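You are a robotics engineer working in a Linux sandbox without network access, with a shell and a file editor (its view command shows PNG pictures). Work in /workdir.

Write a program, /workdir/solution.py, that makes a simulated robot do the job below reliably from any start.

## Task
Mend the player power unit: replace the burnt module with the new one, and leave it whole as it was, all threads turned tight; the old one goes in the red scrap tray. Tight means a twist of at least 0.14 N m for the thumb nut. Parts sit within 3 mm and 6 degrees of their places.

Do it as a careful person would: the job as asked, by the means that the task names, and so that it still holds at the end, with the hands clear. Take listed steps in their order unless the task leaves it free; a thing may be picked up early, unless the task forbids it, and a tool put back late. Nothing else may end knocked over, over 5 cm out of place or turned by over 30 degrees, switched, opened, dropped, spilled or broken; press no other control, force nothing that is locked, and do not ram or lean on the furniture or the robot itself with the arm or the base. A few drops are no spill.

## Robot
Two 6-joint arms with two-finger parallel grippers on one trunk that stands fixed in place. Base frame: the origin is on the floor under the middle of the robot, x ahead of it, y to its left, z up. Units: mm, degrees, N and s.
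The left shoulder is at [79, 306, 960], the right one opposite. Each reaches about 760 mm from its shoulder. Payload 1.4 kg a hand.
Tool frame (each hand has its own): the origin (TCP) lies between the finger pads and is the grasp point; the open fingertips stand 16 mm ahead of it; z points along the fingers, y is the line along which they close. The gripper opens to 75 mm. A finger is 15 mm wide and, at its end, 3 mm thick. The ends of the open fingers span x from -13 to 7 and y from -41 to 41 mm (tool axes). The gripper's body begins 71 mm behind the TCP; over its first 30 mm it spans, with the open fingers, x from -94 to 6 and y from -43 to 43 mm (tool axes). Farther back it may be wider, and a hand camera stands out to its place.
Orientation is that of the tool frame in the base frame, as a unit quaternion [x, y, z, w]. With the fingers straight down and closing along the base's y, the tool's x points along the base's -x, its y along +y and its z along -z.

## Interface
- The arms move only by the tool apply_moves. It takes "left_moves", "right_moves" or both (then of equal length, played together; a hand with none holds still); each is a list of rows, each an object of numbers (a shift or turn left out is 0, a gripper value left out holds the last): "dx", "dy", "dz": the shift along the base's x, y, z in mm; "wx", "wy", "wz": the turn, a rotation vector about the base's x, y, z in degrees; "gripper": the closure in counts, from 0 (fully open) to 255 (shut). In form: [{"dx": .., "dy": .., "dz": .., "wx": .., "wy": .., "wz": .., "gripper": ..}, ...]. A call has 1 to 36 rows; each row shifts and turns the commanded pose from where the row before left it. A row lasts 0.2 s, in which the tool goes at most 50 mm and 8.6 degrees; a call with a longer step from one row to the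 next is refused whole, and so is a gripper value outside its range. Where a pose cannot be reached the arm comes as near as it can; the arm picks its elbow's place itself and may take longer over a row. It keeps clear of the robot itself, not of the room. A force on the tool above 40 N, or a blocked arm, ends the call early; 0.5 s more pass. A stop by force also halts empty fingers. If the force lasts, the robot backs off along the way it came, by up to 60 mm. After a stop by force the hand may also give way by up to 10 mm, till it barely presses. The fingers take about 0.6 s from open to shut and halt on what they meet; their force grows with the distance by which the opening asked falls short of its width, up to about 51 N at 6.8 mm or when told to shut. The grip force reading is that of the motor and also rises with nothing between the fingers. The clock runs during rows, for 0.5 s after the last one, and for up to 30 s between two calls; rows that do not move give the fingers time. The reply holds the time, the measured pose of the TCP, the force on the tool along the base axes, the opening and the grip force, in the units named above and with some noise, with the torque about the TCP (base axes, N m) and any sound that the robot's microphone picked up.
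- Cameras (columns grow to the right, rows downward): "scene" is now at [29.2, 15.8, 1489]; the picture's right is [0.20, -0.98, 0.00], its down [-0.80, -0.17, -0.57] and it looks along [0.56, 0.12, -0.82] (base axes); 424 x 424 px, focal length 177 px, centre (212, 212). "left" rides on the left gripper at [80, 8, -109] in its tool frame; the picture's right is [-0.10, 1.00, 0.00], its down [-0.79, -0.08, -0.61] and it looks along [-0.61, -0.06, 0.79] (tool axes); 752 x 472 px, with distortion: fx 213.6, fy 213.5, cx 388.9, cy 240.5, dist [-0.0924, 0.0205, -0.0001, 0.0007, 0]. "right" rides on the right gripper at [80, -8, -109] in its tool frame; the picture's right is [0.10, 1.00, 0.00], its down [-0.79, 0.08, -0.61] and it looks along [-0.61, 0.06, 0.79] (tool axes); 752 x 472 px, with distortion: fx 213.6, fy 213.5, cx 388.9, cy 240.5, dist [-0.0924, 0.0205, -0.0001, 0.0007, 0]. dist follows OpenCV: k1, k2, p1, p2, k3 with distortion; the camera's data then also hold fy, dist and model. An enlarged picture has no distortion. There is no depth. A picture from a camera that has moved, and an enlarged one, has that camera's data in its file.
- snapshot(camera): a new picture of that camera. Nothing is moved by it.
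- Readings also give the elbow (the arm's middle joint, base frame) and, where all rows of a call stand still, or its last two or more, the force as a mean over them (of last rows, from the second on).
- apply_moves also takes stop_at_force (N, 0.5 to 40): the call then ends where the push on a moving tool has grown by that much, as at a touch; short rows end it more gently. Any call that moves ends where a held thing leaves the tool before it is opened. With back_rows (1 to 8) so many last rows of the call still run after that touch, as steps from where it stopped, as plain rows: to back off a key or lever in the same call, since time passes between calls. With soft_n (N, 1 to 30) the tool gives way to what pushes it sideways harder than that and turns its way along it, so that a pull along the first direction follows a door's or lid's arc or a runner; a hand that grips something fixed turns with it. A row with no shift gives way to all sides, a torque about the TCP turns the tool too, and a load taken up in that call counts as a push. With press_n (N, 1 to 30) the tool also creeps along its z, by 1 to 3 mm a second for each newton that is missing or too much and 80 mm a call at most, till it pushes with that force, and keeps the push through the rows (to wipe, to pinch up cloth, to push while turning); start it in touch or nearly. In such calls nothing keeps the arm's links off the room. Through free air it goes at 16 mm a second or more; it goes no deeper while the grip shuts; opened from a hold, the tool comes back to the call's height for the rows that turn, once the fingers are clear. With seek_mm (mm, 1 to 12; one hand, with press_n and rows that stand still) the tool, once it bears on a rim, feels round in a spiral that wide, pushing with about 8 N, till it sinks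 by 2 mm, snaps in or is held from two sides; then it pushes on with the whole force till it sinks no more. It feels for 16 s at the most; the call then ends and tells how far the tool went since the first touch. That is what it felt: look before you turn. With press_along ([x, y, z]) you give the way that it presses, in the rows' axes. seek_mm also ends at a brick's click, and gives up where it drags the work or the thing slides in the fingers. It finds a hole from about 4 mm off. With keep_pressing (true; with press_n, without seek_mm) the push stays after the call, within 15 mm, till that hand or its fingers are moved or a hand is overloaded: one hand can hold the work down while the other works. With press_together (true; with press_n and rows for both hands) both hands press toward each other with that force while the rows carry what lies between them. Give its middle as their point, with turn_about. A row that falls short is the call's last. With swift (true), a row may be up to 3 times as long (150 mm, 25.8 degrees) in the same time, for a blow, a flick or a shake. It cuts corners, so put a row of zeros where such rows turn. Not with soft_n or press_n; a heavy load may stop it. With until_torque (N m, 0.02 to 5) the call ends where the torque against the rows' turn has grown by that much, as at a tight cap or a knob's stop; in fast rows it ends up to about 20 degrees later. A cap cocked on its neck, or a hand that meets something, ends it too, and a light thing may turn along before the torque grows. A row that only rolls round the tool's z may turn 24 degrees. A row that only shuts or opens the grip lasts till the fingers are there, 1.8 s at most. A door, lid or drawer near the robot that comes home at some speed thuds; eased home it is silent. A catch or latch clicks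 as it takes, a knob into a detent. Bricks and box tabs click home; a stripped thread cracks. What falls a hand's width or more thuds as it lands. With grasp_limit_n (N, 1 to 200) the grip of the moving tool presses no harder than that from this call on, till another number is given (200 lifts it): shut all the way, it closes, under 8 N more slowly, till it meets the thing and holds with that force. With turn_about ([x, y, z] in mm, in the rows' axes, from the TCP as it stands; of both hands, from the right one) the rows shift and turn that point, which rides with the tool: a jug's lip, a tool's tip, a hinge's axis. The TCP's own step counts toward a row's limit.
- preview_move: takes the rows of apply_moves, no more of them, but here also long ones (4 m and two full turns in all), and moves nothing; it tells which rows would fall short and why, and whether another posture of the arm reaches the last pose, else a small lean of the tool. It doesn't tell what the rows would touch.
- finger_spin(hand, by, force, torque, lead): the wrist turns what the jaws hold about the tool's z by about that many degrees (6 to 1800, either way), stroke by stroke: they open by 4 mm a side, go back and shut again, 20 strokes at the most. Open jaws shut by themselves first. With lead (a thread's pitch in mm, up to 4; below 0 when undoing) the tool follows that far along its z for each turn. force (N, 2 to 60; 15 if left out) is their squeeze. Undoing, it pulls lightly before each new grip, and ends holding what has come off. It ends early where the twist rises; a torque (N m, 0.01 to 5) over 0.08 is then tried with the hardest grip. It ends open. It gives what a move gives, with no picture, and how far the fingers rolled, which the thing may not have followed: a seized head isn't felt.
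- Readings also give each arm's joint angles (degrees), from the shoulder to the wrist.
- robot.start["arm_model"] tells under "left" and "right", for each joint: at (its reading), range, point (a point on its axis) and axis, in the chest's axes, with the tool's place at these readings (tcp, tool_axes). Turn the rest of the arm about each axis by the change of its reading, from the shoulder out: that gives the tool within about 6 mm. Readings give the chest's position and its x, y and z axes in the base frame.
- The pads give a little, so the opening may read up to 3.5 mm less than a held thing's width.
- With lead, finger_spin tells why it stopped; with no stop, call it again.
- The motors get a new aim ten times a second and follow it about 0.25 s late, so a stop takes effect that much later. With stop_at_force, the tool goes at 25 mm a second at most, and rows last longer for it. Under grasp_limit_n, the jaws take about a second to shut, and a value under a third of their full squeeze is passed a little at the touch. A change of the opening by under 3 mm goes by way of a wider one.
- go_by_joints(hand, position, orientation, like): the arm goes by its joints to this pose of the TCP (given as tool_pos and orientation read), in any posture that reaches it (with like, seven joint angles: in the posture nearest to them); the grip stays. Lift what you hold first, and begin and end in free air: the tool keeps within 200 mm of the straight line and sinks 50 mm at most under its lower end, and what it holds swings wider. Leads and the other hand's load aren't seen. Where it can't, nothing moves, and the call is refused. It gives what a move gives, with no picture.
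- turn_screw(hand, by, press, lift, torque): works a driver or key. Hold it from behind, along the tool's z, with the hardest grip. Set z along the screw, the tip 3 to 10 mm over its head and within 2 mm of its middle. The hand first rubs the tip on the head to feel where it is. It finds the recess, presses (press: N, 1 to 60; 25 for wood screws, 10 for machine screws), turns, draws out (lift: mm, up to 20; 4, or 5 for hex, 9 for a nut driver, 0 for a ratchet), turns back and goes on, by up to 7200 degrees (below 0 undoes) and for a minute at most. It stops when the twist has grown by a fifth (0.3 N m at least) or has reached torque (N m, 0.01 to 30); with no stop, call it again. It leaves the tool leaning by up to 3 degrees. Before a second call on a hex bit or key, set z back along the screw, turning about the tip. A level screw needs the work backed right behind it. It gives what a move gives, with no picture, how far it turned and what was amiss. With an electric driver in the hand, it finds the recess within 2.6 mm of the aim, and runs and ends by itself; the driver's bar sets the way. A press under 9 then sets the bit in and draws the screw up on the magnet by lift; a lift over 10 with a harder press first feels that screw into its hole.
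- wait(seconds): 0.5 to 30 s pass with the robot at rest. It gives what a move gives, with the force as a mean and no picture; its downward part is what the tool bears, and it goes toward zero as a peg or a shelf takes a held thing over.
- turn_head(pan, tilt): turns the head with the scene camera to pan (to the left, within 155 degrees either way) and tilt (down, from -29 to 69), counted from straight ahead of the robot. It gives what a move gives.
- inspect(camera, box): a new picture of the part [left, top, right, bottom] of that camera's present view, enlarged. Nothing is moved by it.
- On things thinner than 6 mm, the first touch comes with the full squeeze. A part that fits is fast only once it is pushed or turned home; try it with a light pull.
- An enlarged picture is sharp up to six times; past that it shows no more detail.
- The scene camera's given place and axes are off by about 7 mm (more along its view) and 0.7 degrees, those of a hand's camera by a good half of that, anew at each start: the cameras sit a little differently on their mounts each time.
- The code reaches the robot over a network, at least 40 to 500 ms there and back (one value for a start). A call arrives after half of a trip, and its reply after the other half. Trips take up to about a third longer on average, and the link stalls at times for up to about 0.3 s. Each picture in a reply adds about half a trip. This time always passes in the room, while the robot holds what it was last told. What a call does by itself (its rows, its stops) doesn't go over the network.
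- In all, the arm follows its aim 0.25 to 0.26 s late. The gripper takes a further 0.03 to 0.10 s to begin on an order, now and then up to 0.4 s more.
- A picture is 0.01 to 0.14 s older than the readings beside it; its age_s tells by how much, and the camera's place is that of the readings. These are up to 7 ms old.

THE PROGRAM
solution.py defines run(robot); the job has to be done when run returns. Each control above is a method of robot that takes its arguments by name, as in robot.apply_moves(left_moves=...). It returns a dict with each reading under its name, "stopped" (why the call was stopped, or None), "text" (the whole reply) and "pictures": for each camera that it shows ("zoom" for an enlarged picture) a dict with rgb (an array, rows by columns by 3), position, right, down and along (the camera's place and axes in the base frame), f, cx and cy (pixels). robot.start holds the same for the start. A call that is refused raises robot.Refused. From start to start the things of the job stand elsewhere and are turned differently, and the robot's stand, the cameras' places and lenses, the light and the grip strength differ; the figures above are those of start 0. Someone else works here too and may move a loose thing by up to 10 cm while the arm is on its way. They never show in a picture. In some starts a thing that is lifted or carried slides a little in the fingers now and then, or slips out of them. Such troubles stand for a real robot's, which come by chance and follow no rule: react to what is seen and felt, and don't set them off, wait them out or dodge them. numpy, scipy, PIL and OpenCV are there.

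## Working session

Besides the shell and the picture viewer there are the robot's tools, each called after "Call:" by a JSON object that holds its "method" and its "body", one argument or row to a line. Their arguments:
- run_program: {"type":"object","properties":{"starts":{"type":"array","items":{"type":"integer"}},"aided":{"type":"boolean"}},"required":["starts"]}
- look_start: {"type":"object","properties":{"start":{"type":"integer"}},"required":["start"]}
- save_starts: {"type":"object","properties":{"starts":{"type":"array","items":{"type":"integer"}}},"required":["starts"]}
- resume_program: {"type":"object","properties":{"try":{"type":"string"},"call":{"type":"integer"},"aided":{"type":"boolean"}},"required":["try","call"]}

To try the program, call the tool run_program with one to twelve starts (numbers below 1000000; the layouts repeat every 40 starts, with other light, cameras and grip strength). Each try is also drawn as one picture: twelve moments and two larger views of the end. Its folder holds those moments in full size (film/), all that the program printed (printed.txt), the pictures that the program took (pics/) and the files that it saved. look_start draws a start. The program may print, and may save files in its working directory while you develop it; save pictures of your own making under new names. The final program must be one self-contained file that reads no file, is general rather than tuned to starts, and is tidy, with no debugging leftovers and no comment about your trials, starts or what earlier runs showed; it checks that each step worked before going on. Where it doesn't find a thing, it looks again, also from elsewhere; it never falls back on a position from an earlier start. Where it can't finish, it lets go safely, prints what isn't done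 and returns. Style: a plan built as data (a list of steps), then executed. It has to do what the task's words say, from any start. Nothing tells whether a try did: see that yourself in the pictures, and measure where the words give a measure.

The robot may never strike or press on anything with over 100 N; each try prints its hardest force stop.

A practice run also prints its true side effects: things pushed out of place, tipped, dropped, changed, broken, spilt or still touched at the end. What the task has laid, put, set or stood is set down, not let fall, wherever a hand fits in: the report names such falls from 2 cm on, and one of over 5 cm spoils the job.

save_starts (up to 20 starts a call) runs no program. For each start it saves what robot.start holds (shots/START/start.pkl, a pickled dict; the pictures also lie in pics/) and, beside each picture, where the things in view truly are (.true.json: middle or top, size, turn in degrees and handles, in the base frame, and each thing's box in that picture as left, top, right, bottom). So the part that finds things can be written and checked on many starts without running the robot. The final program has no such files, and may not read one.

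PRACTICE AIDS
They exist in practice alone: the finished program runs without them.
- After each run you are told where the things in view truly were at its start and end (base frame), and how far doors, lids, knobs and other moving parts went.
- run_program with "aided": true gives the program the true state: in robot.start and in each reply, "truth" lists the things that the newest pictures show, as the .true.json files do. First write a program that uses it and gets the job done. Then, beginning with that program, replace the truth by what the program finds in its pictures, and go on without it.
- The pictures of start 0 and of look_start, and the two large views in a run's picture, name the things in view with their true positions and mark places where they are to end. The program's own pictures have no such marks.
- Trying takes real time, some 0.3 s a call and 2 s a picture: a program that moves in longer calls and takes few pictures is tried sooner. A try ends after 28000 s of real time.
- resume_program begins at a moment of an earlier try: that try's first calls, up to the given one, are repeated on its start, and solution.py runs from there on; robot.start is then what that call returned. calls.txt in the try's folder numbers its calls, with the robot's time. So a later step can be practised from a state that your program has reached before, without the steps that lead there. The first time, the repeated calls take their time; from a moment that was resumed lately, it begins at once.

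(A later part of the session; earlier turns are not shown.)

```bash
cd /workdir; cat src/70_planner.py src/80_hands.py
```

```text
# ---------------------------------------------------------------- choosing ways, grips and places

class Obstacles:
    """Convex solids with their poses, and balls (x, y, z, radius)."""

    def __init__(self, solids, balls=((0, 0, -1e3, 0),)):
        most = max(len(solid.planes) for solid, _ in solids)
        self.planes = np.stack([np.resize(solid.planes @ inv(T), (most, 4)) for solid, T in solids])
        self.balls = np.array(balls, float)

    def clearance(self, body):
        to_solids = (self.planes[..., :3] @ body[:, :3].T + self.planes[..., 3:]).max(1).min(0)
        to_balls = (distance.cdist(self.balls[:, :3], body[:, :3]) - self.balls[:, 3:]).min(0)
        return (np.minimum(to_solids, to_balls) - body[:, 3]).min()


def outline_at(thing, T):
    return np.c_[apply(T, thing.outline), np.zeros(len(thing.outline))]


def lean_of(T):
    """How far the fingers lean ahead, about the line along which they close."""
    return np.degrees(np.arctan2(-T[2, 0], -T[2, 2]))


def hand_yaw(T):
    return np.degrees(np.arctan2(-T[0, 1], T[1, 1]))


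def holding_pose(arm, unit):
    """Closed fingertips on the transformer, the hand low and on its side, out of the other's way."""
    point = apply(unit, TRANSFORMER)
    return downward(*point, arm.heading(point), 62) @ flat(0, 0, -16, -90)


def stances(thing, T):
    """The poses that are the same as T to a round thing and have its x axis level."""
    if not thing.round:
        return [T]
    turns = range(0, 180, 30) if abs(T[2, 2]) > 0.95 else [np.degrees(np.arctan2(-T[2, 0], T[2, 1]))]
    return [T @ flat(0, 0, 0, turn) for turn in turns]


def pinch_point(thing, T):
    """Where to take a thing that lies in any way: near the top of its middle part, but a nut by its widest."""
    if not thing.tumbles:
        return (T @ thing.grip_pose() @ inv(PINCH))[:3, 3]
    if thing.round:
        point = apply(T, NUT_DISC)
        return point + UP * max(0, NUT_DISC[2] + lowest(thing, T) - point[2])
    core = 1.3 * thing.middle
    above = apply(T, core) + 100 * UP
    share = min(solid.crossing(apply(inv(T), above), core[None], 0)[0] for solid in thing.shape.solids)
    return above - UP * (100 * share + thing.grip.depth)


def setting_cost(thing, grip):
    """How awkward it is to set a thing down from this grip, and how far from upright it then lies."""
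    costs = [np.inf]
    for face in thing.faces:
        tool = pose(R=face) @ grip
        strain = max(lean_of(tool) - 40, -25 - lean_of(tool), 0)
        if strain <= 25 and abs(tool[2, 1]) < 0.5:
            costs.append(3 * strain + 1.45 * tilt_of(face))
    return min(costs)


def square_grips(thing, T):
    """Grips square to the thing's sides: their cost, the thing's stance, the tool's pose and the axis that they span."""
    point = pinch_point(thing, T)
    for stance, axis, side in product(stances(thing, T), (1, 0), (1, -1)):
        across = side * stance[:3, axis]
        if abs(across[2]) < 0.6 and thing.spans[axis] < 66:
            back = np.cross(UP, across) / norm(np.cross(UP, across))
            for lean in range(-30, 46, 5):
                tool = pose(point, np.c_[back, across, np.cross(back, across)] @ rot(y=-lean)) @ PINCH
                unusual = abs(thing.spans[axis] - thing.grip.width) > 1
                cost = abs(lean - 12) + 4 * unusual + setting_cost(thing, inv(stance) @ tool)
                if cost < np.inf:
                    yield cost, stance, tool, axis


def both_ways(*values):
    return [0] + [value * side for value in values for side in (1, -1)]


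DETOURS = ((0, 0), (50, 0), (0, 60), (50, 60), (0, 120), (100, 120))    # toward the base, and to the left
Grasp = namedtuple("Grasp", "arm grip width held")      # grip: tool in the thing's frame; held: thing in the tool's


class Planner:
    ROOM = 22.0                         # kept round the hand on its way
    SPARE = 14.0                        # by which the fingers open wider than a thing
    HOVER = 32.0

    def __init__(self, bench):
        self.bench, self.world = bench, bench.world

    def obstacles(self, arm, *without):
        other = next(other for other in self.bench.arms.values() if other is not arm)
        solids = self.bench.solids(self.bench.held_by(arm), *without) + [(self.bench.top, self.world.bench())]
        return Obstacles(solids + self.bench.clutter(), other.body(other.tool(), other.opening()))

    def route(self, arm, goal, opening):
        """Poses on the lowest way to the goal that leaves room, or else on the one that leaves most."""
        start, held, obstacles = arm.tool(), self.bench.held_by(arm), self.obstacles(arm)

        def room(T):
            body = arm.body(T, opening)
            return obstacles.clearance(np.r_[body, outline_at(held, T @ held.place)] if held else body)
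        ends = [(T[:3, 3], room(T)) for T in (start, goal)]

        def lack(A, B):
            """By how much the room on a leg falls short; near the ends less is asked."""
            poses = arm.sweep(A, B, step=14, turn=9)
            if min(map(arm.margin, poses)) < min(0, arm.margin(start)) - 2:
                return np.inf
            rooms = np.array([room(T) for T in poses])
            wanted = [min(self.ROOM, *(gap + 0.2 * norm(T[:3, 3] - at) - 3 for at, gap in ends)) for T in poses]
            return max(0, max(wanted - rooms)) if rooms.min() > min(0, ends[0][1], ends[1][1]) - 3 else np.inf

        def gates(T, rise):
            level = min(max(start[2, 3], goal[2, 3]), T[2, 3] + 100) + rise
            poses = [arm.raised(shifted(T, dy=aside), level, inward) for inward, aside in DETOURS]
            return sorted(((lack(T, gate), gate) for gate in poses), key=lambda option: option[0])[:4]

        def ways():
            for rise in (0, 20, 45, 80, 130):
                for (first, A), (last, B) in product(gates(start, rise), gates(goal, rise)):
                    if max(first, last) < best[0]:
                        yield max(first, lack(A, B), last), [start, A, B, goal]
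        best = np.inf, None
        for way in ways():
            best = min(best, way, key=lambda option: option[0])
            if best[0] < 1:
                break
        if best[1] is None:
            raise Setback(f"no clear way for the {arm.name} arm")
        legs = [(A, B) for A, B in zip(best[1], best[1][1:]) if max(apart(A, B)) > 0.5]
        return [T for A, B in legs for T in arm.sweep(A, B) + [B]][:-1] or [goal]

    def fits(self, arm, T, opening, obstacles, room=1.5):
        """Whether the hand can stand at this pose and come to it from above; unless it is tight, with a view of its tips."""
        sight = np.linspace(self.world.mounts[arm.name][:3, 3], inv(PINCH)[:3, 3], 10)[:-1 if room > 0 else 1]
        return arm.margin(T) > 3 and all(
            obstacles.clearance(np.r_[arm.body(shifted(T, dz=dz), opening), np.c_[apply(T, sight), np.zeros(len(sight))]]) > room
            for dz in (0, 12, self.HOVER))

    def viewpoint(self, arm, point, radius, side=0):
        """A pose from which the hand's camera, turned about by side, sees most of the disc round a point, or None."""
        obstacles, heading, held = self.obstacles(arm), arm.heading(point), self.bench.held_by(arm)
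        disc = point + np.r_[np.c_[circle(0, 0, radius, 10), np.zeros(10)], [(0, 0, 0)] * 3]
        standing = [(solid, inv(T)) for solid, T in self.bench.solids(held)]
        riding = [(solid, np.eye(4)) for solid in finger_solids(round(arm.opening()) if held else 50)]
        riding += [(solid, held.place) for solid in held.solids] if held else []

        def hidden(T):
            camera = T @ self.world.mounts[arm.name]
            seen = apply(inv(camera), disc)
            shown = (np.abs(seen[:, :2]) < seen[:, 2:] * (1.3, 0.9)).all(1)
            for solid, back in standing + [(solid, inv(T @ place)) for solid, place in riding]:
                shown &= solid.crossing(apply(back, camera[:3, 3]), apply(back, disc), 0) > 1
            return 1 - shown.mean()
        options = [(back + 2 * lean + abs(turn - side) + height, back, lean, turn, height) for back, lean, turn, height
                   in product(range(0, 200, 25), range(0, 41, 10), both_ways(30, 60), (90, 130, 180))]
        best = 620, None
        for cost, back, lean, turn, height in sorted(options):
            T = downward(*(point + rot(z=heading) @ (-back, 0, height)), heading + turn, lean)
            if cost < best[0] and self.fits(arm, T, 50, obstacles, 1.5 * self.ROOM):
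                best = min(best, (cost + 600 * hidden(T), T), key=lambda option: option[0])
        return best[1]

    def usual_grasp(self, arm, thing, T, obstacles, room=1.5):
        """The grip with which the thing is fitted, if the hand can take it so at this pose."""
        if tilt_of(T) > (10 if thing.tumbles else 30):
            return None
        as_before, *others = (thing.grip_pose(turn) for turn in thing.turns)
        others.sort(key=lambda grip: abs(wrap(hand_yaw(T @ grip) - arm.heading(T[:3, 3]))))
        for grip in (as_before, *others):
            if self.fits(arm, T @ grip, thing.grip.width + self.SPARE, obstacles, room):
                return Grasp(arm, grip, thing.grip.width, inv(grip))
        return None

    def grasps(self, thing):
        """Grips from which the thing can be set down upright, or else nearer to that, the plainest first."""
        T, options = self.bench.pose(thing), []
        point = pinch_point(thing, T)
        for plain, stance, true, axis in square_grips(thing, T):
            ahead = np.cross(true[:3, 1], UP)
            for skew, tilt, lift in product(both_ways(10, 20, 28), both_ways(6, 12), (0, 2, 4)):
                width = thing.spans[axis]
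                aside, up = width / 2 * np.abs(np.sin(np.radians([skew, tilt])))
                if aside < 6 and up + lift < 5.5:
                    cost = plain + (1.2 * abs(skew) + 1.6 * abs(tilt)) * (width / thing.spans[1]) ** 2 + 6 * lift
                    options.append((cost, stance, true, rot(z=skew) @ rot(*(tilt * ahead)), lift, width))
        obstacles = {arm: self.obstacles(arm, thing) for arm in self.bench.arms.values()}
        options.sort(key=lambda option: option[0])
        for room, (_, stance, true, R, lift, width) in product((1.5, -1), options):
            tool = shifted(turned(true, R, point), dz=lift)
            for arm in obstacles:
                if self.fits(arm, tool, min(width + self.SPARE, 75), obstacles[arm], room):
                    yield Grasp(arm, inv(T) @ tool, width, inv(shifted(true, dz=lift)) @ stance)

    def free_cells(self, near):
        """Points of the strip along the bench's edge, the nearest first."""
        right = -150 if self.bench.leaflet is None else self.bench.leaflet[1, 3] + 60
        cells = np.mgrid[self.bench.edge + 30:self.bench.edge + FREE_DEPTH:18, right:640:18].reshape(2, -1).T
        return cells[np.argsort(np.linalg.norm(cells - near, axis=1))]

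    def spots(self, arm, thing, rest, cells, room, most_turn=100, tray=None):
        """Ways to set the held thing down, as its pose at rest and the tool's; from a small slant it rights itself."""
        held, width = thing.place, thing.width
        obstacles, others = self.obstacles(arm, thing), Obstacles(self.bench.solids(thing))
        z, edge = (self.world.bench() if tray is None else tray @ flat(0, 0, TRAY_FLOOR))[2, 3], self.bench.edge
        plain = pose(R=rest) @ inv(held)
        tips = [tip for tip in both_ways(10, 20) if -33 < lean_of(plain) + tip < 50 and abs(plain[2, 1]) < 0.35]
        cells = [(x, y) for x, y in cells if others.clearance(np.array([(x, y, z + 8, 0)])) > 6]
        for tip, (x, y) in product(tips, cells):
            for turn in both_ways(*range(20, most_turn + 1, 20)):
                R = rot(z=arm.heading((x, y)) + turn - hand_yaw(plain))
                tool = lying_at(thing, x, y, z, R @ rot(*(-tip * plain[:3, 1])) @ rest) @ inv(held)
                if arm.margin(tool) < 4:
                    continue
                T = lying_at(thing, x, y, z, R @ rest)
                outline = outline_at(thing, shifted(T, dz=0 if tray is None else room + 3))
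                on_strip = edge + 18 < outline[:, 0].min() and outline[:, 0].max() < edge + FREE_DEPTH + 10
                if ((on_strip or tray is not None) and others.clearance(outline) >= room
                        and self.fits(arm, tool, width + self.SPARE, obstacles)):
                    yield T, tool

    def parking(self, arm, thing, taker, near):
        """The tool's pose that stands the thing where the taker's usual grip can get it, or None."""
        obstacles = Obstacles(self.bench.solids(thing) + [(self.bench.top, self.world.bench())])
        cells = [cell for cell in self.free_cells(near) if norm(cell - taker.linkage.base[:2]) < 540]
        return next((tool for room in (24, 12) for T, tool in self.spots(arm, thing, np.eye(3), cells, room)
                     if all(self.usual_grasp(taker, thing, T @ flat(dx, 0, 0, yaw), obstacles, 2.5)
                            for dx, yaw in ((0, 0), (5, 8), (-5, -8)))), None)

    def halfway(self, arm, thing, taker):
        """The tool's pose that lays the thing near the taker: upright, or else so that the next grip can right it."""
        cells = self.free_cells(taker.linkage.base[:2] + (380, 0))
        obstacles = Obstacles(self.bench.solids(thing) + self.bench.clutter() + [(self.bench.top, self.world.bench())])

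        def can_be_righted(T):
            grips = [(tool, thing.spans[axis]) for cost, _, tool, axis in square_grips(thing, T) if cost < 1.45 * tilt_of(T)]
            return any(one.margin(tool) > 8 and self.fits(one, shifted(tool, dz=2), min(width + self.SPARE, 75), obstacles)
                       for tool, width in grips for one in self.bench.arms.values())
        for choosy, rest, (room, turn) in product((True, False), thing.faces, ((55, 0), (55, 100), (35, 100), (16, 100))):
            for T, tool in islice(self.spots(arm, thing, rest, cells, room, turn), 150):
                if tilt_of(T) < 10 or not choosy or can_be_righted(T):
                    return tool
        return None

    def tray_spot(self, arm, thing):
        """The tool's pose that lays the held thing on the tray's floor, or None."""
        tray = self.bench.pose(self.bench.things["tray"])
        cells = apply(tray, sorted(product(both_ways(8, 16), both_ways(8, 16), [0]), key=norm))[:, :2]
        return next((tool for rest in FACES for _, tool in self.spots(arm, thing, rest, cells, 6, tray=tray)), None)

    def slide(self, goal):
        """Poses through which the closed unit can be slid to the goal without touching anything, or None."""
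        start, cover, arm = self.world.unit(), self.bench.things["cover"], self.bench.arms["left"]
        parts = self.bench.unit_parts()
        others, obstacles = Obstacles(self.bench.solids(*parts)), self.obstacles(arm, *parts)

        def room(T):
            return others.clearance(outline_at(cover, T))
< truncated lines 270-283 >
...:
            raise Setback("there is no clear way back for the power unit")
        return way

    def knob_grip(self, *units):
        """The grip on the cover's knob with the least lean that reaches the unit at all these poses."""
        cover, arm = self.bench.things["cover"], self.bench.arms["left"]
        grips = [cover.grip_pose(lean=lean) for lean in (15, 20, 25, 30, 35)]
        return next((grip for grip in grips if all(arm.margin(T @ cover.seat.place @ grip) > 6 for T in units)), grips[-1])

    def working_place(self):
        """A way for the unit to a place where the left hand stands upright over both nuts and the right can hold it."""
        unit, (left, right), things = self.world.unit(), self.bench.arms.values(), self.bench.things
        others = Obstacles(self.bench.solids(*self.bench.unit_parts()))
        x = np.clip(min(unit[0, 3], 440), self.bench.edge + 65, None)
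        options = sorted(product(both_ways(15, 30), both_ways(15, 30, 45, 60, 80, 100), both_ways(10, 20)),
                         key=lambda change: norm(change * np.array([1.5, 1, 2])))
        for room, (dx, dy, turn) in product((30, 14, 4), options):
            T = flat(x + dx, 225 + dy, unit[2, 3], turn - 95)
            nuts = [apply(T, (stud, 0, 70)) for stud in STUDS]
            if (self.bench.edge + 55 < T[0, 3] < self.bench.edge + FREE_DEPTH - 50
                    and all(left.margin(downward(*nut, left.heading(nut) + yaw)) > 3 for nut in nuts for yaw in (-100, 0, 100))
                    and right.margin(holding_pose(right, T)) > 3 and others.clearance(outline_at(things["cover"], T)) > room
                    and others.clearance(right.body(holding_pose(right, T), 0)) > 6):
                way = self.slide(T)
                if way:
                    return way
        raise Setback("there is no room to work on the power unit")


# ---------------------------------------------------------------- handling things

REST = {"left": downward(240, 430, 985, 35, 10), "right": downward(200, -350, 985, -12, 10)}
SQUEEZE = 7.0                           # the fingers are told to shut this much tighter than a thing is wide
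GIVE = 4.5                              # on a thing, they do not read more than this under its width
ASIDE = {"cover": (20, 330), "clamp": (90, 160), "heat sink": (90, 210)}    # where parts wait, from the unit


class Hands:
    """Looking for things, taking them and setting them down."""

    def __init__(self, robot):
        self.link = Link(robot)
        self.bench = Workbench(self.link)
        self.planner, self.world, self.things = Planner(self.bench), self.bench.world, self.bench.things
        self.left, self.right = self.bench.arms.values()
        self.holding = False            # the right hand holds the unit down
        self.firmness = cycle((5, 4, 3))    # N with which it does so, from one time to the next
        self.misses = []                # the tool's poses in grips that failed

    def travel(self, arm, goal, opening=None):
        if arm is self.right and self.holding:
            self.holding = False
            arm.push(0)
            arm.shift(dz=50)
        way = self.planner.route(arm, goal, arm.opening() if opening is None else opening)
        arm.follow(way, opening=opening, swift=True)

    def stand_back(self, arm):
        if apart(arm.tool(), REST[arm.name])[0] > 30:
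            self.travel(arm, REST[arm.name])

    def overview(self):
        """The head camera's pictures, with both arms out of its way."""
        for arm in (self.right, self.left):
            self.stand_back(arm)
        return self.bench.scene_views()

    def other(self, arm):
        return self.right if arm is self.left else self.left

    def go_over(self, point, radius, arm=None, side=0):
        """Bring this hand's camera, or else the nearer one that can see it, over a point; gives that arm or None."""
        arms = sorted(self.bench.arms.values(), key=lambda one: (one is not arm, norm(point - one.linkage.base)))
        for viewer in arms:
            self.stand_back(self.other(viewer))
            goal = self.planner.viewpoint(viewer, point, radius, side)
            if goal is not None:
                if np.greater(apart(viewer.tool(), goal), (45, 20)).any():
                    self.travel(viewer, goal, None if self.bench.held_by(viewer) else 50)
                    self.bench.take_bearings(viewer)
                return viewer
        return None

    def scan(self, thing, arm):
        """Pictures that may show the thing: where it last was, all of the bench, then the bench bit by bit."""
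        def from_above(x, y, radius):
            point = apply(self.world.bench(), (x, y, 20))
            viewer = self.go_over(point, radius, arm, thing.sides[0])
            return [viewer.look(apply(pose(point), np.c_[circle(0, 0, 150), np.zeros(20)]))] if viewer else []
        last = self.world.unit()[:3, 3] if thing.last_known is None else thing.last_known
        if thing.last_known is not None:
            yield from from_above(*last[:2], 50)
        yield from self.overview()[:2]
        arm = None
        for x, y in sorted(product(self.bench.edge + np.array([90, 210]), range(-200, 700, 150)),
                           key=lambda cell: norm(cell - last[:2])):
            yield from from_above(x, y, 70)

    def confirm(self, thing, hint, arm):
        """Whether a close look bears a sighting out; the thing is then taken to lie there."""
        bench, top = self.bench, np.r_[hint.middle[:2], apply(hint.pose, thing.corners)[:, 2].max()]
        viewer = self.go_over(top, thing.size.max() / 2, arm, thing.sides[0])
        if viewer is None:
            return False
        for sighting in bench.pick_out(viewer.look(around(hint.pose, thing.corners, 30)), thing, hints=[hint.pose]):
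            if sighting.worth > SURE:
                bench.believe(thing, sighting)
                if bench.see(viewer, thing):
                    return True
                thing.on = None
        return False

    def search(self, thing, arm=None):
        """Find a loose thing from close by. Faint sightings are followed up last."""
        bench, hints = self.bench, []
        bench.forget(thing)

        def follow_up(least, most):
            for _ in range(most):
                best = max(hints, key=lambda hint: bench.promise(thing, hint), default=None)
                if best is None or bench.promise(thing, best) < least:
                    break
                if self.confirm(thing, best, arm):
                    return True
                hints[:] = [hint for hint in hints if norm(hint.middle - best.middle) > 25]
            return False

        def found_in(view):
            hints.extend(bench.pick_out(view, thing))
            return follow_up(LIKELY, 2)
        if not (any(map(found_in, self.scan(thing, arm))) or follow_up(0, 5)):
            self.lose(thing, "is not to be found")
        if thing.seat and bench.on_seat(thing, thing.seat.entry):
            bench.put(thing, "unit")
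            raise Setback(f"the {thing.name} lies on its seat")

    def lose(self, thing, why):
        """A setback after which the thing is looked for anew, from another side."""
        self.bench.forget(thing)
        thing.sides.rotate()
        raise Setback(f"the {thing.name} {why}")

    def close_in(self, arm, thing, grip, width):
        """Bring the open fingers round a thing, looking on the way down."""
        bench = self.bench

        def aim(height):
            return shifted(bench.pose(thing) @ grip, dz=height)
        planned = aim(0)
        self.travel(arm, aim(Planner.HOVER), min(width + Planner.SPARE, 75))
        for height in (12, 0):
            if thing.on == "unit":
                bench.see_unit(arm)
                if height > 10 and thing.name in INNER_PARTS and not bench.see(arm, thing, least=0.4):
                    self.lose(thing, "does not show on its seat")
            elif not bench.see(arm, thing) and height > 10:
                self.lose(thing, "does not show where it lay")
            if np.greater(apart(planned, aim(0)), (18, 14)).any():
                raise Setback(f"the {thing.name} is not where it was taken to be")
            arm.settle(aim(height), 2 if height > 10 else 1.2)
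            if (arm.tool() - aim(height))[2, 3] > 4.5:
                raise Setback(f"the fingers do not get down to the {thing.name}")

    def shut_on(self, arm, thing, width):
        if not width - GIVE < arm.grip(width - SQUEEZE) < width + 2.5:
            raise Setback(f"the fingers closed to {arm.opening():.1f} mm on the {thing.name}, which is {width:.0f} wide")

    def in_hand(self, arm, thing):
        """Whether the thing shows in the fingers; a setback if they have closed on nothing."""
        if arm.opening() < thing.width - GIVE:
            self.lose(thing, "has slipped out of the fingers")
        return self.bench.see(arm, thing) or self.bench.see(arm, thing, np.multiply(HELD, 3))

    def well_held(self, arm, thing):
        """Whether the thing shows in the fingers, in about the usual grip."""
        return self.in_hand(arm, thing) and any(
            np.less(apart(thing.grip_pose(turn) @ thing.place, np.eye(4)), (7, 17)).all() for turn in thing.turns)

    def pick(self, thing, grasp):
        arm, grip, width, held = grasp
        self.close_in(arm, thing, grip, width)
        self.shut_on(arm, thing, width)
        start = arm.tool()
        held = pose((inv(start) @ self.bench.pose(thing) @ grip)[:3, 3] * (1, 0, 1)) @ held
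        arm.shift(dz=16 + 3 * thing.weight)
        if arm.tool()[2, 3] < start[2, 3] + 4:
            arm.shift(dz=-14)
            self.lose(thing, "does not come up")
        thing.on, thing.place, thing.width = arm.name, held, width
        self.in_hand(arm, thing)

    def set_down(self, arm, thing, tool):
        """Lower the held thing till it is borne, if a spot was found for it, and let go."""
        if tool is None:
            raise Setback(f"there is no free spot for the {thing.name}")
        self.travel(arm, shifted(tool, dz=18))
        before = thing.place
        if self.in_hand(arm, thing):
            if thing.flip is not None and apart(before, thing.place)[1] > 120:
                before = before @ thing.flip
            if np.greater(apart(before, thing.place), (6, 10)).any():
                raise Setback(f"the {thing.name} has moved in the fingers")
            arm.line(shifted(tool @ before @ inv(thing.place), dz=5))
        if not any(arm.sink(7) > 3 for _ in range(6)):
            raise Setback(f"nothing bears the {thing.name}")
        arm.push(0.5)
        self.let_go(arm, thing, "bench")
        self.bench.put(thing, "bench", self.bench.rested(arm.eye(), thing, self.bench.pose(thing), 28))

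    def let_go(self, arm, thing, on):
        self.bench.put(thing, on)
        arm.grip(min(thing.width + Planner.SPARE, 75))
        arm.shift(dz=Planner.HOVER + 4)

    def lay_down(self, arm, thing, tool):
        """Set the held thing down and look how it lies."""
        self.set_down(arm, thing, tool)
        if not self.bench.see(arm, thing):
            self.search(thing, arm)

    def hand_over(self, arm, thing, taker):
        """Lay the held thing where the taker gets a better grip on it."""
        offset = ASIDE.get(thing.name, (25, 150)) if arm is taker is self.left else (0, -170)
        tool = self.planner.parking(arm, thing, taker, self.world.unit()[:2, 3] + offset)
        self.lay_down(arm, thing, self.planner.halfway(arm, thing, taker) if tool is None else tool)

    def pick_up(self, thing, taker):
        """Take a thing from the bench: by the taker's usual grip if it can, else by any that brings it nearer to that."""
        if thing.on is None or thing.seen_by not in self.bench.arms:
            self.search(thing)
        T = self.bench.pose(thing)

        def makeshifts():
            self.stand_back(taker)
            yield from self.planner.grasps(thing)

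        def promising(grasp):
            return grasp and sum(np.less(apart(T @ grasp.grip, miss), (15, 20)).all() for miss in self.misses) < 2
        self.stand_back(self.other(taker))
        usual = self.planner.usual_grasp(taker, thing, T, self.planner.obstacles(taker, thing))
        grasp = next(filter(promising, chain([usual], makeshifts())), None)
        if grasp is None:
            self.misses.clear()
            self.lose(thing, "lies where neither hand can get at it")
        try:
            self.pick(thing, grasp)
        except Setback:
            self.misses.append(T @ grasp.grip)
            if thing.on == "bench":
                self.bench.forget(thing)
            raise

    def fetch(self, thing, taker):
        """Get a thing into the taker's usual grip, by way of the bench as often as it takes."""
        for _ in range(8):
            arm = self.bench.arms.get(thing.on)
            if arm is None:
                self.pick_up(thing, taker)
            elif arm is taker and self.well_held(arm, thing):
                return
            else:
                self.hand_over(arm, thing, taker)
        raise Setback(f"the {thing.name} does not come into a good grip")

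    def hold_unit(self):
        """The right hand's closed fingertips hold the open unit down by its transformer."""
        arm = self.right
        if self.holding:
            return

        def aim(height):
            return shifted(holding_pose(arm, self.world.unit()), dz=height)
        self.travel(arm, arm.raised(aim(0), aim(95)[2, 3], 40), 40)
        self.bench.see_fingers(arm)
        self.bench.see_unit(arm)
        self.travel(arm, aim(40), 1)
        self.bench.see_unit(arm)
        arm.settle(aim(8), 2)
        self.holding = True
        arm.sink(14)
        for force in np.linspace(2, next(self.firmness), 3):
            arm.push(force)
            if np.greater(np.abs((inv(self.world.unit()) @ (arm.tool() - aim(2.5)))[:3, 3]), (10, 13, 4)).any():
                raise Setback("the right hand does not bear on the transformer")

    def withdraw(self, arm):
        """Ease off, let go of all that is not carried, and come up into free air."""
        thing = self.bench.held_by(arm)
        if thing and arm.opening() < thing.width - GIVE:
            self.bench.forget(thing)
        if arm.lead.any():
            arm.push(0)
        if arm is self.right:
            self.holding = False
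        if arm.reading("gripper_force") > 5 and arm.opening() > 3 and not self.bench.held_by(arm):
            arm.grip(min(arm.opening() + Planner.SPARE, 75))
        T = arm.tool()
        if T[2, 3] < self.world.bench()[2, 3] + 100:
            self.link.heard = ""
            arm.line(arm.raised(T, T[2, 3] + 35))
            if "snap" in self.link.heard and self.bench.held_by(arm):
                arm.line(T, step=6)
                self.let_go(arm, thing, "unit")
                raise Setback(f"the {thing.name} has caught in the unit")
```

```bash
cd /workdir; cat src/85_job.py src/90_run.py
```

```text
# ---------------------------------------------------------------- the steps of the job

STROKE = 200.0                          # degrees that the wrist turns a nut at a time
PITCH = 0.8
STROKE_RISE = PITCH * STROKE / 360
TIGHT, TIGHT_ENOUGH = 0.3, 0.23         # N m as they read, with about 0.025 of the wrist's own friction
BEARING = 20.0                          # N on the nut, so that the unit does not turn along
PROBES = (((0, 0), (0, 0)), ((0, 0), (1.2, 0), (-1.2, 0)), ((0, 0), (0, 1.2), (0, -1.2)))   # after each look
SPIRAL = [rot(z=angle) @ (6 * np.sin(np.radians(angle / 6)), 0, 0) for angle in range(0, 1081, 40)]     # out and in
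STAR = [rot(z=angle / 6) @ (4 * np.sin(np.radians(angle)), 0, 0) for angle in range(0, 1081, 40)]       # to and fro
STACK = ("new module", "heat sink", "clamp", "cover")   # from the bottom up
GAZES = ((12, 55), (24, 49), (2, 60), (12, 44))         # pan and tilt of the head


class Job(Hands):
    """Each step reads the state that it finds, so that it can be begun again after a setback."""

    def __init__(self, robot):
        super().__init__(robot)
        self.home = None                # where the unit stood
        self.working_place = None       # where it was brought to be worked on
        self.fitted = set()             # the parts of the stack that were seen to lie flat on their seats
        self.gazes = cycle(GAZES)

    def recover(self):
        for arm in (self.left, self.right):
            self.withdraw(arm)
        if not self.bench.unit_found:
            self.locate_unit()

    def locate_unit(self):
        """Find the unit with the head camera, from another angle each time, then look at it from close by."""
        bench = self.bench
        pan, tilt = next(self.gazes)
        self.link.call("turn_head", pan=pan, tilt=tilt)
        views = self.overview()
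        if not bench.find_unit(views) and self.home is None:
            raise Setback("the power unit is not in sight")
        bench.unit_found = True
        bench.find_fixtures(views[-1])
        arm = self.go_over(apply(self.world.unit(), (0, 0, 54)), 45, self.left)
        if arm is None:
            bench.unit_found = False
            raise Setback("neither hand can get a view of the power unit")
        if not bench.held_by(arm):
            bench.see_fingers(arm)
        bench.see_unit(arm)
        return views

    def note_loose(self, views):
        """Note where the things stand that the unit and the hands have to keep clear of."""
        for thing in (self.things[name] for name in (*LANDMARKS, "new module")):
            if thing.on in (None, "bench"):
                self.bench.note(thing, [views[1], views[0], views[2]])

    def survey(self):
        views = self.locate_unit()
        self.bench.find_fixtures(views[-1])
        self.note_loose(views)

    def slide_unit(self, way):
        """Slide the closed unit by the cover's knob, bearing part of its weight."""
        arm, cover, world = self.left, self.things["cover"], self.world
        self.close_in(arm, cover, self.planner.knob_grip(world.unit(), way[-1]), cover.grip.width)
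        self.shut_on(arm, cover, cover.grip.width)
        hold = inv(world.unit()) @ arm.tool()
        if self.home is None:
            self.home = world.unit()
        try:
            arm.push(-2.5)
            for T in way:
                arm.line(T @ hold, step=10, down=-2.5)
            goal = way[-1] @ hold
            arm.line(blend(pose(np.r_[arm.tool()[:2, 3], goal[2, 3]], arm.tool()[:3, :3]), goal, 1.9), step=6, down=-2.5)
            arm.push(0)
        finally:
            T = arm.tool() @ inv(hold)
            world.state[World.UNIT] = *T[:2, 3], yaw_of(T)
            world.loosen(World.UNIT, (3, 3, 2))
        arm.grip(cover.grip.width + Planner.SPARE)
        arm.shift(dz=Planner.HOVER)
        self.bench.see_unit(arm)
        if np.greater(apart(world.unit(), way[-1]), (20, 10)).any():
            raise Setback("the power unit has not come along")

    def draw_near(self):
        self.slide_unit(self.planner.working_place())
        self.working_place = self.world.unit()

    def put_back(self):
        self.note_loose(self.overview())
        self.slide_unit(self.planner.way_home(self.home))

    def nut_pose(self, T, turn):
        """The tool upright round a nut at this pose, turned by that much from the middle of the wrist's range."""
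        return flat(*T[:3, 3], self.left.heading(T[:3, 3]) + turn) @ self.things[NUTS[0]].grip_pose()

    def see_nut(self, nut):
        """How high the nut stands over its seat."""
        self.world.loosen(World.UNIT, (1.5, 1.5, 1))
        self.bench.see_unit(self.left)
        if not any(self.bench.see(self.left, nut, slack) for slack in ((0.5, 0.5, 2, 1, 1, 0.1), (1, 1, 4, 3, 3, 0.1))):
            self.lose(nut, "does not show on its stud")
        height = self.bench.off_seat(nut)[2]
        nut.place = shifted(nut.seat.place, dz=max(height, 0))
        return height

    def go_to_nut(self, nut, turn):
        T = self.bench.pose(nut)
        self.close_in(self.left, nut, inv(T) @ self.nut_pose(T, turn), nut.grip.width)

    def arc(self, nut, first, last):
        return [self.nut_pose(self.bench.pose(nut), turn) for turn in np.linspace(first, last, 10)]

    def turn_nut(self, nut, strokes):
        """Quick strokes of the wrist on a nut that turns freely; counted below zero they screw it on."""
        way = np.sign(strokes)
        for _ in range(abs(strokes)):
            arc = self.arc(nut, -way * STROKE / 2, way * STROKE / 2)
            self.left.settle(arc[0], 1.5)
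            loaded = [shifted(T, dz=min(0, 2.5 * way)) for T in arc[1:]]
            self.left.follow([nut.grip.width - 2.5, *loaded, arc[-1], nut.grip.width + 10, *arc[-2::-1]], swift=True)
            nut.place = shifted(nut.place, dz=way * STROKE_RISE)

    def unscrew(self, name):
        nut, arm = self.things[name], self.left
        if nut.on == "unit":
            self.go_to_nut(nut, -STROKE / 2)
            for _ in range(7):
                near_end = self.see_nut(nut) > nut.seat.rest - 1.2
                self.turn_nut(nut, 3)
                if near_end:
                    break
            self.see_nut(nut)
            arm.settle(self.nut_pose(self.bench.pose(nut), -STROKE / 2), 1)
            self.draw_off(nut)
        self.lay_aside(nut)

    def draw_off(self, thing):
        """Pull the thing straight up off the unit, no harder than it takes."""
        arm = self.left
        self.shut_on(arm, thing, thing.grip.width)
        held, start = inv(arm.tool()) @ self.bench.pose(thing), arm.tool()

        def rise():
            return arm.tool()[2, 3] - start[2, 3]
        for pull in (3, 4.5, 6, 7.5, 9) if thing.seat.snaps else ():
            arm.push(-pull)
            if rise() > 3:
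                break
        for height in (11, thing.seat.lift + 4):
            arm.line(shifted(start, dz=height), step=6, down=-thing.weight)
            if rise() < 0.35 * height:
                arm.line(start, step=6, down=0)
                raise Setback(f"the {thing.name} does not come off")
        thing.on, thing.place, thing.width, arm.lead = arm.name, held, thing.grip.width, np.zeros(6)
        self.world.loosen(World.UNIT, (1, 1, 1))
        self.in_hand(arm, thing)

    def lay_aside(self, thing):
        """Leave the thing on the bench, clear of the unit."""
        for _ in range(4):
            if thing.on is None:
                self.search(thing)
            if thing.on == "bench":
                unit = Obstacles([(solid, self.bench.pose(part)) for part in self.bench.unit_parts() for solid in part.solids])
                if unit.clearance(outline_at(thing, self.bench.pose(thing))) > 7:
                    return
                self.pick_up(thing, self.left)
            self.hand_over(self.bench.arms[thing.on], thing, self.left)
        raise Setback(f"the {thing.name} does not lie clear of the unit")

    def free(self, thing):
        """Take a part that sits on the unit into the left hand."""
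        self.fitted.discard(thing.name)
        inside = thing.name in INNER_PARTS
        if inside and not self.holding:
            self.stand_back(self.left)
            self.hold_unit()
        self.close_in(self.left, thing, thing.grip_pose(lean=25 if inside else None), thing.grip.width)
        self.draw_off(thing)

    def take_off(self, name):
        thing = self.things[name]
        if thing.on == "unit":
            self.free(thing)
        self.lay_aside(thing)

    def in_tray(self, thing):
        """Whether the thing lies in the tray, as a fresh look at the tray shows."""
        bench, tray = self.bench, self.things["tray"]
        if tray.on and apart(bench.pose(tray), bench.pose(thing))[0] > 150:
            return False
        if not (tray.on and bench.see(bench.arms[thing.seen_by], tray)):
            self.search(tray)
        return (np.abs(apply(inv(bench.pose(tray)) @ bench.pose(thing), thing.middle)) < (40, 36, 22)).all()

    def scrap(self, name):
        thing, tray = self.things[name], self.things["tray"]
        if thing.on == "unit":
            self.free(thing)
        self.stand_back(self.right)
        for _ in range(5):
            if thing.on is None or thing.on == "bench" and thing.seen_by == "scene":
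                self.search(thing)
            if thing.on == "bench":
                if self.in_tray(thing):
                    return
                self.pick_up(thing, self.left)
            arm = self.bench.arms[thing.on]
            self.search(tray, arm)
            tool = self.planner.tray_spot(arm, thing)
            if tool is None:
                self.hand_over(arm, thing, self.other(arm))
                self.pick_up(thing, self.other(arm))
                continue
            self.travel(arm, shifted(tool, dz=30))
            if not self.bench.see(arm, tray):
                self.lose(tray, "does not show where it stood")
            self.lay_down(arm, thing, tool)
        raise Setback(f"the {thing.name} does not lie in the tray")

    def over_seat(self, thing, height):
        """The tool's pose that brings the held thing that high over its seat."""
        seat = self.world.unit() @ thing.seat.place
        usual = self.nut_pose(seat, STROKE / 2) if thing.name in NUTS else seat @ thing.grip_pose()
        poses = [seat @ flat(0, 0, height, turn) @ inv(thing.place) for turn in thing.turns]
        return min(poses, key=lambda T: apart(T, usual)[1])

    def lower(self, thing):
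        """Lower the held thing till it is borne; gives how high it then stands over its seat."""
        for _ in range(int(thing.seat.entry / 4) + 4):
            if self.left.sink(4) > 3 + 2.5 * thing.weight:
                break
        return self.bench.off_seat(thing)[2]

    def gauge(self, nut):
        """Touch the cover with the held nut: a picture gives its direction well, but hardly its distance."""
        arm, bench = self.left, self.bench
        inward = self.world.unit()[:3, 0] * -0.3 * nut.seat.place[0, 3]
        for height in (nut.seat.entry + 7, 4):
            arm.line(shifted(self.over_seat(nut, height), *inward))
        error = self.lower(nut)
        if abs(error) > 3.5:
            self.start_afresh(nut, f"meets the cover {error:.1f} mm from where it should")
        sight = apply(bench.pose(nut), NUT_DISC) - arm.eye()
        bench.put(nut, arm.name, shifted(bench.pose(nut), *(-error * sight / sight[2])))
        arm.shift(dz=nut.seat.entry + 8)
        arm.line(self.over_seat(nut, nut.seat.entry + 6))
        bench.see_unit(arm)

    def offer(self, thing):
        """Bring the held thing over its mate, looking at both on the way down."""
        arm, bench, seat = self.left, self.bench, thing.seat
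        self.travel(arm, self.over_seat(thing, seat.lift + 12))
        bench.see_unit(arm)
        if not self.well_held(arm, thing):
            raise Setback(f"the {thing.name} does not show in the fingers as it should")
        self.check_under(thing)
        arm.settle(self.over_seat(thing, seat.entry + 9), 1.5)
        if thing.name != "cover":       # it hides the case from here on
            bench.see_unit(arm)
        self.in_hand(arm, thing)
        if thing.name in NUTS:
            self.gauge(thing)

    def rub(self, thing, offsets, load):
        """Move the held thing about on its mate under a light load, so that it goes in where it fits."""
        middle = self.over_seat(thing, self.bench.off_seat(thing)[2])
        self.left.push(load)
        self.left.follow([shifted(middle, *offset) for offset in offsets], down=load)

    def press_home(self, thing):
        """Whether it snaps in under a push, and then stands a pull that is lighter than the unit."""
        for force in (3, 5.5, 8):
            self.left.push(force)
            if "snap" not in self.link.heard and force > 3:
                self.rub(thing, STAR, force / 2)
            if "snap" in self.link.heard:
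                break
        self.left.push(-2)
        return "snap" in self.link.heard and self.bench.off_seat(thing)[2] < 3

    def feel_in(self, thing, probe):
        """Whether the held thing goes home when it is lowered this far off the middle of its seat."""
        arm, seat = self.left, thing.seat
        arm.settle(shifted(self.over_seat(thing, seat.entry + 2), *probe), 0.7)
        if seat.rest + 1 < self.lower(thing) < seat.entry + 3.5:
            self.rub(thing, SPIRAL, 1.5)
            self.lower(thing)
        if arm.opening() < thing.width - GIVE:
            self.lose(thing, "has slipped out of the fingers")
        *aside, height = self.bench.off_seat(thing)
        placed = -4 < height < seat.inside and (norm(aside) < 4 or "snap" in self.link.heard)
        return placed and (not seat.snaps or self.press_home(thing))

    def mate(self, thing):
        """Get the thing into the left hand and put it onto its mate."""
        self.fetch(thing, self.left)
        self.stand_back(self.right)
        for probes in PROBES:
            self.offer(thing)
            self.link.heard = ""
            if any(self.feel_in(thing, probe) for probe in probes):
                return
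            self.withdraw(self.left)
        if thing.name == "clamp":
            self.fitted.discard("heat sink")
        self.start_afresh(thing, "does not go home")

    def start_afresh(self, thing, why):
        """Lay the held thing aside, to be looked at and gripped anew."""
        self.withdraw(self.left)
        self.lay_aside(thing)
        self.lose(thing, why)

    def check_seat(self, thing):
        """Look whether a part of the stack lies flat on its seat."""
        self.fitted.discard(thing.name)
        if not self.bench.see(self.left, thing, (2, 2, 2, 3, 3, 3)):
            self.lose(thing, "does not show on its seat")
        if not self.bench.on_seat(thing, max(3, thing.seat.entry / 2)):
            raise Setback(f"the {thing.name} does not lie flat on its seat")
        thing.place = thing.seat.place
        self.fitted.add(thing.name)

    def check_under(self, thing):
        """The heat sink lies loose till the clamp holds it, and the clamp can push it off."""
        if thing.name == "clamp":
            self.check_seat(self.things["heat sink"])

    def fit(self, name):
        """Put a part of the stack on its seat; a lower one that has come out of place is fitted again first."""
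        thing, arm = self.things[name], self.left
        for level, lower in enumerate(STACK[:STACK.index(name)]):
            if lower not in self.fitted:
                for upper in STACK[:level:-1]:
                    self.take_off(upper)
                self.fit(lower)
        if thing.on == "unit":
            self.free(thing)
        self.mate(thing)
        arm.push(0.5 + thing.weight)
        self.let_go(arm, thing, "unit")
        if name != "cover":
            self.bench.see_unit(arm)
        self.check_seat(thing)
        self.check_under(thing)
        self.bench.see_unit(arm)

    def screw_on(self, name):
        """Run the nut down by quick strokes till it is near its seat, and by slow ones from there on."""
        nut, arm = self.things[name], self.left
        near = 2 if nut.on == "unit" else 0.7
        if nut.on == "unit":
            self.go_to_nut(nut, STROKE / 2)
        else:
            self.mate(nut)
            arm.push(0.5)
            self.bench.put(nut, "unit", self.world.unit() @ shifted(nut.seat.place, dz=nut.seat.rest))
            arm.grip(nut.grip.width + 10)
        for turn in range(14):
            height = self.see_nut(nut)
            if apart(self.world.unit(), self.working_place)[1] > 20:
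                arm.shift(dz=Planner.HOVER)
                self.draw_near()
                raise Setback("the power unit has turned along")
            if turn > 2 and height > nut.seat.rest - 1.2:
                arm.settle(self.nut_pose(self.bench.pose(nut), STROKE / 2), 1)
                self.draw_off(nut)
                self.start_afresh(nut, "does not take the thread")
            if height > near + STROKE_RISE:
                self.turn_nut(nut, -min(int((height - near) / STROKE_RISE), 4))
            elif self.tighten(nut) > TIGHT_ENOUGH and self.see_nut(nut) < 1.2:
                return arm.shift(dz=Planner.HOVER)
        raise Setback(f"the {name} does not turn tight")

    def tighten(self, nut):
        """A slow stroke with the hardest grip; gives the greatest twist that it met.

        Once the nut is down the twist rises within an eighth of a turn, so the stroke goes no farther than that.
        """
        arm, readings, twists, turn, under_load = self.left, [0, 0, 0], [0], 0, 0
        arm.settle(shifted(self.nut_pose(self.bench.pose(nut), STROKE / 2), dz=1.5), 1)
        arm.grip(0)
        arm.push(BEARING)
        start = arm.tool()
        while turn < STROKE - 10 and twists[-1] < TIGHT and under_load < 45:
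            step = 12 if turn and max(readings[-2:]) < TIGHT / 2 else 4
            turn, under_load = turn + step, under_load + step * (twists[-1] > TIGHT / 3)
            arm.line(turned(start, rot(z=-turn), start[:3, 3]), rows=2, down=BEARING)
            readings.append(arm.reading("ft_torque")[2])
            twists.append(max(np.mean(readings[-3:]), readings[-1] - 0.1))
        arm.push(0)
        arm.follow([nut.grip.width + 10, *self.arc(nut, STROKE / 2 - turn, STROKE / 2)], swift=True)
        return max(twists)

    def stand_clear(self):
        for arm in (self.right, self.left):
            self.stand_back(arm)

    def empty_hands(self):
        """Set down whatever is still held."""
        for arm in (self.left, self.right):
            self.withdraw(arm)
            thing = self.bench.held_by(arm)
            if thing:
                self.set_down(arm, thing, self.planner.halfway(arm, thing, arm))


# ---------------------------------------------------------------- the plan

PLAN = [
    ("survey",),
    ("draw_near",),
    ("unscrew", "left nut"),
    ("unscrew", "right nut"),
    ("take_off", "cover"),
    ("take_off", "clamp"),
    ("take_off", "heat sink"),
    ("scrap", "burnt module"),
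    ("fit", "new module"),
    ("fit", "heat sink"),
    ("fit", "clamp"),
    ("fit", "cover"),
    ("screw_on", "right nut"),
    ("screw_on", "left nut"),
    ("put_back",),
    ("stand_clear",),
]
RETREAT = [("empty_hands",), ("stand_clear",)]
ATTEMPTS = 12


def carry_out(job, step):
    """Whether the step was done, in one of several attempts."""
    for attempt in range(ATTEMPTS):
        try:
            if attempt:
                job.recover()
            getattr(job, step[0])(*step[1:])
            return True
        except Setback as setback:
            print(f"{' '.join(step)}: {setback}")
    return False


def run(robot):
    job = Job(robot)
    for index, step in enumerate(PLAN):
        if not carry_out(job, step):
            for last_step in RETREAT:
                carry_out(job, last_step)
            print("Not done:", "; ".join(" ".join(step) for step in PLAN[index:]))
            return
    print("The power unit is mended.")
```

View /workdir/runs/048_start54/v001_find_cover.jpg

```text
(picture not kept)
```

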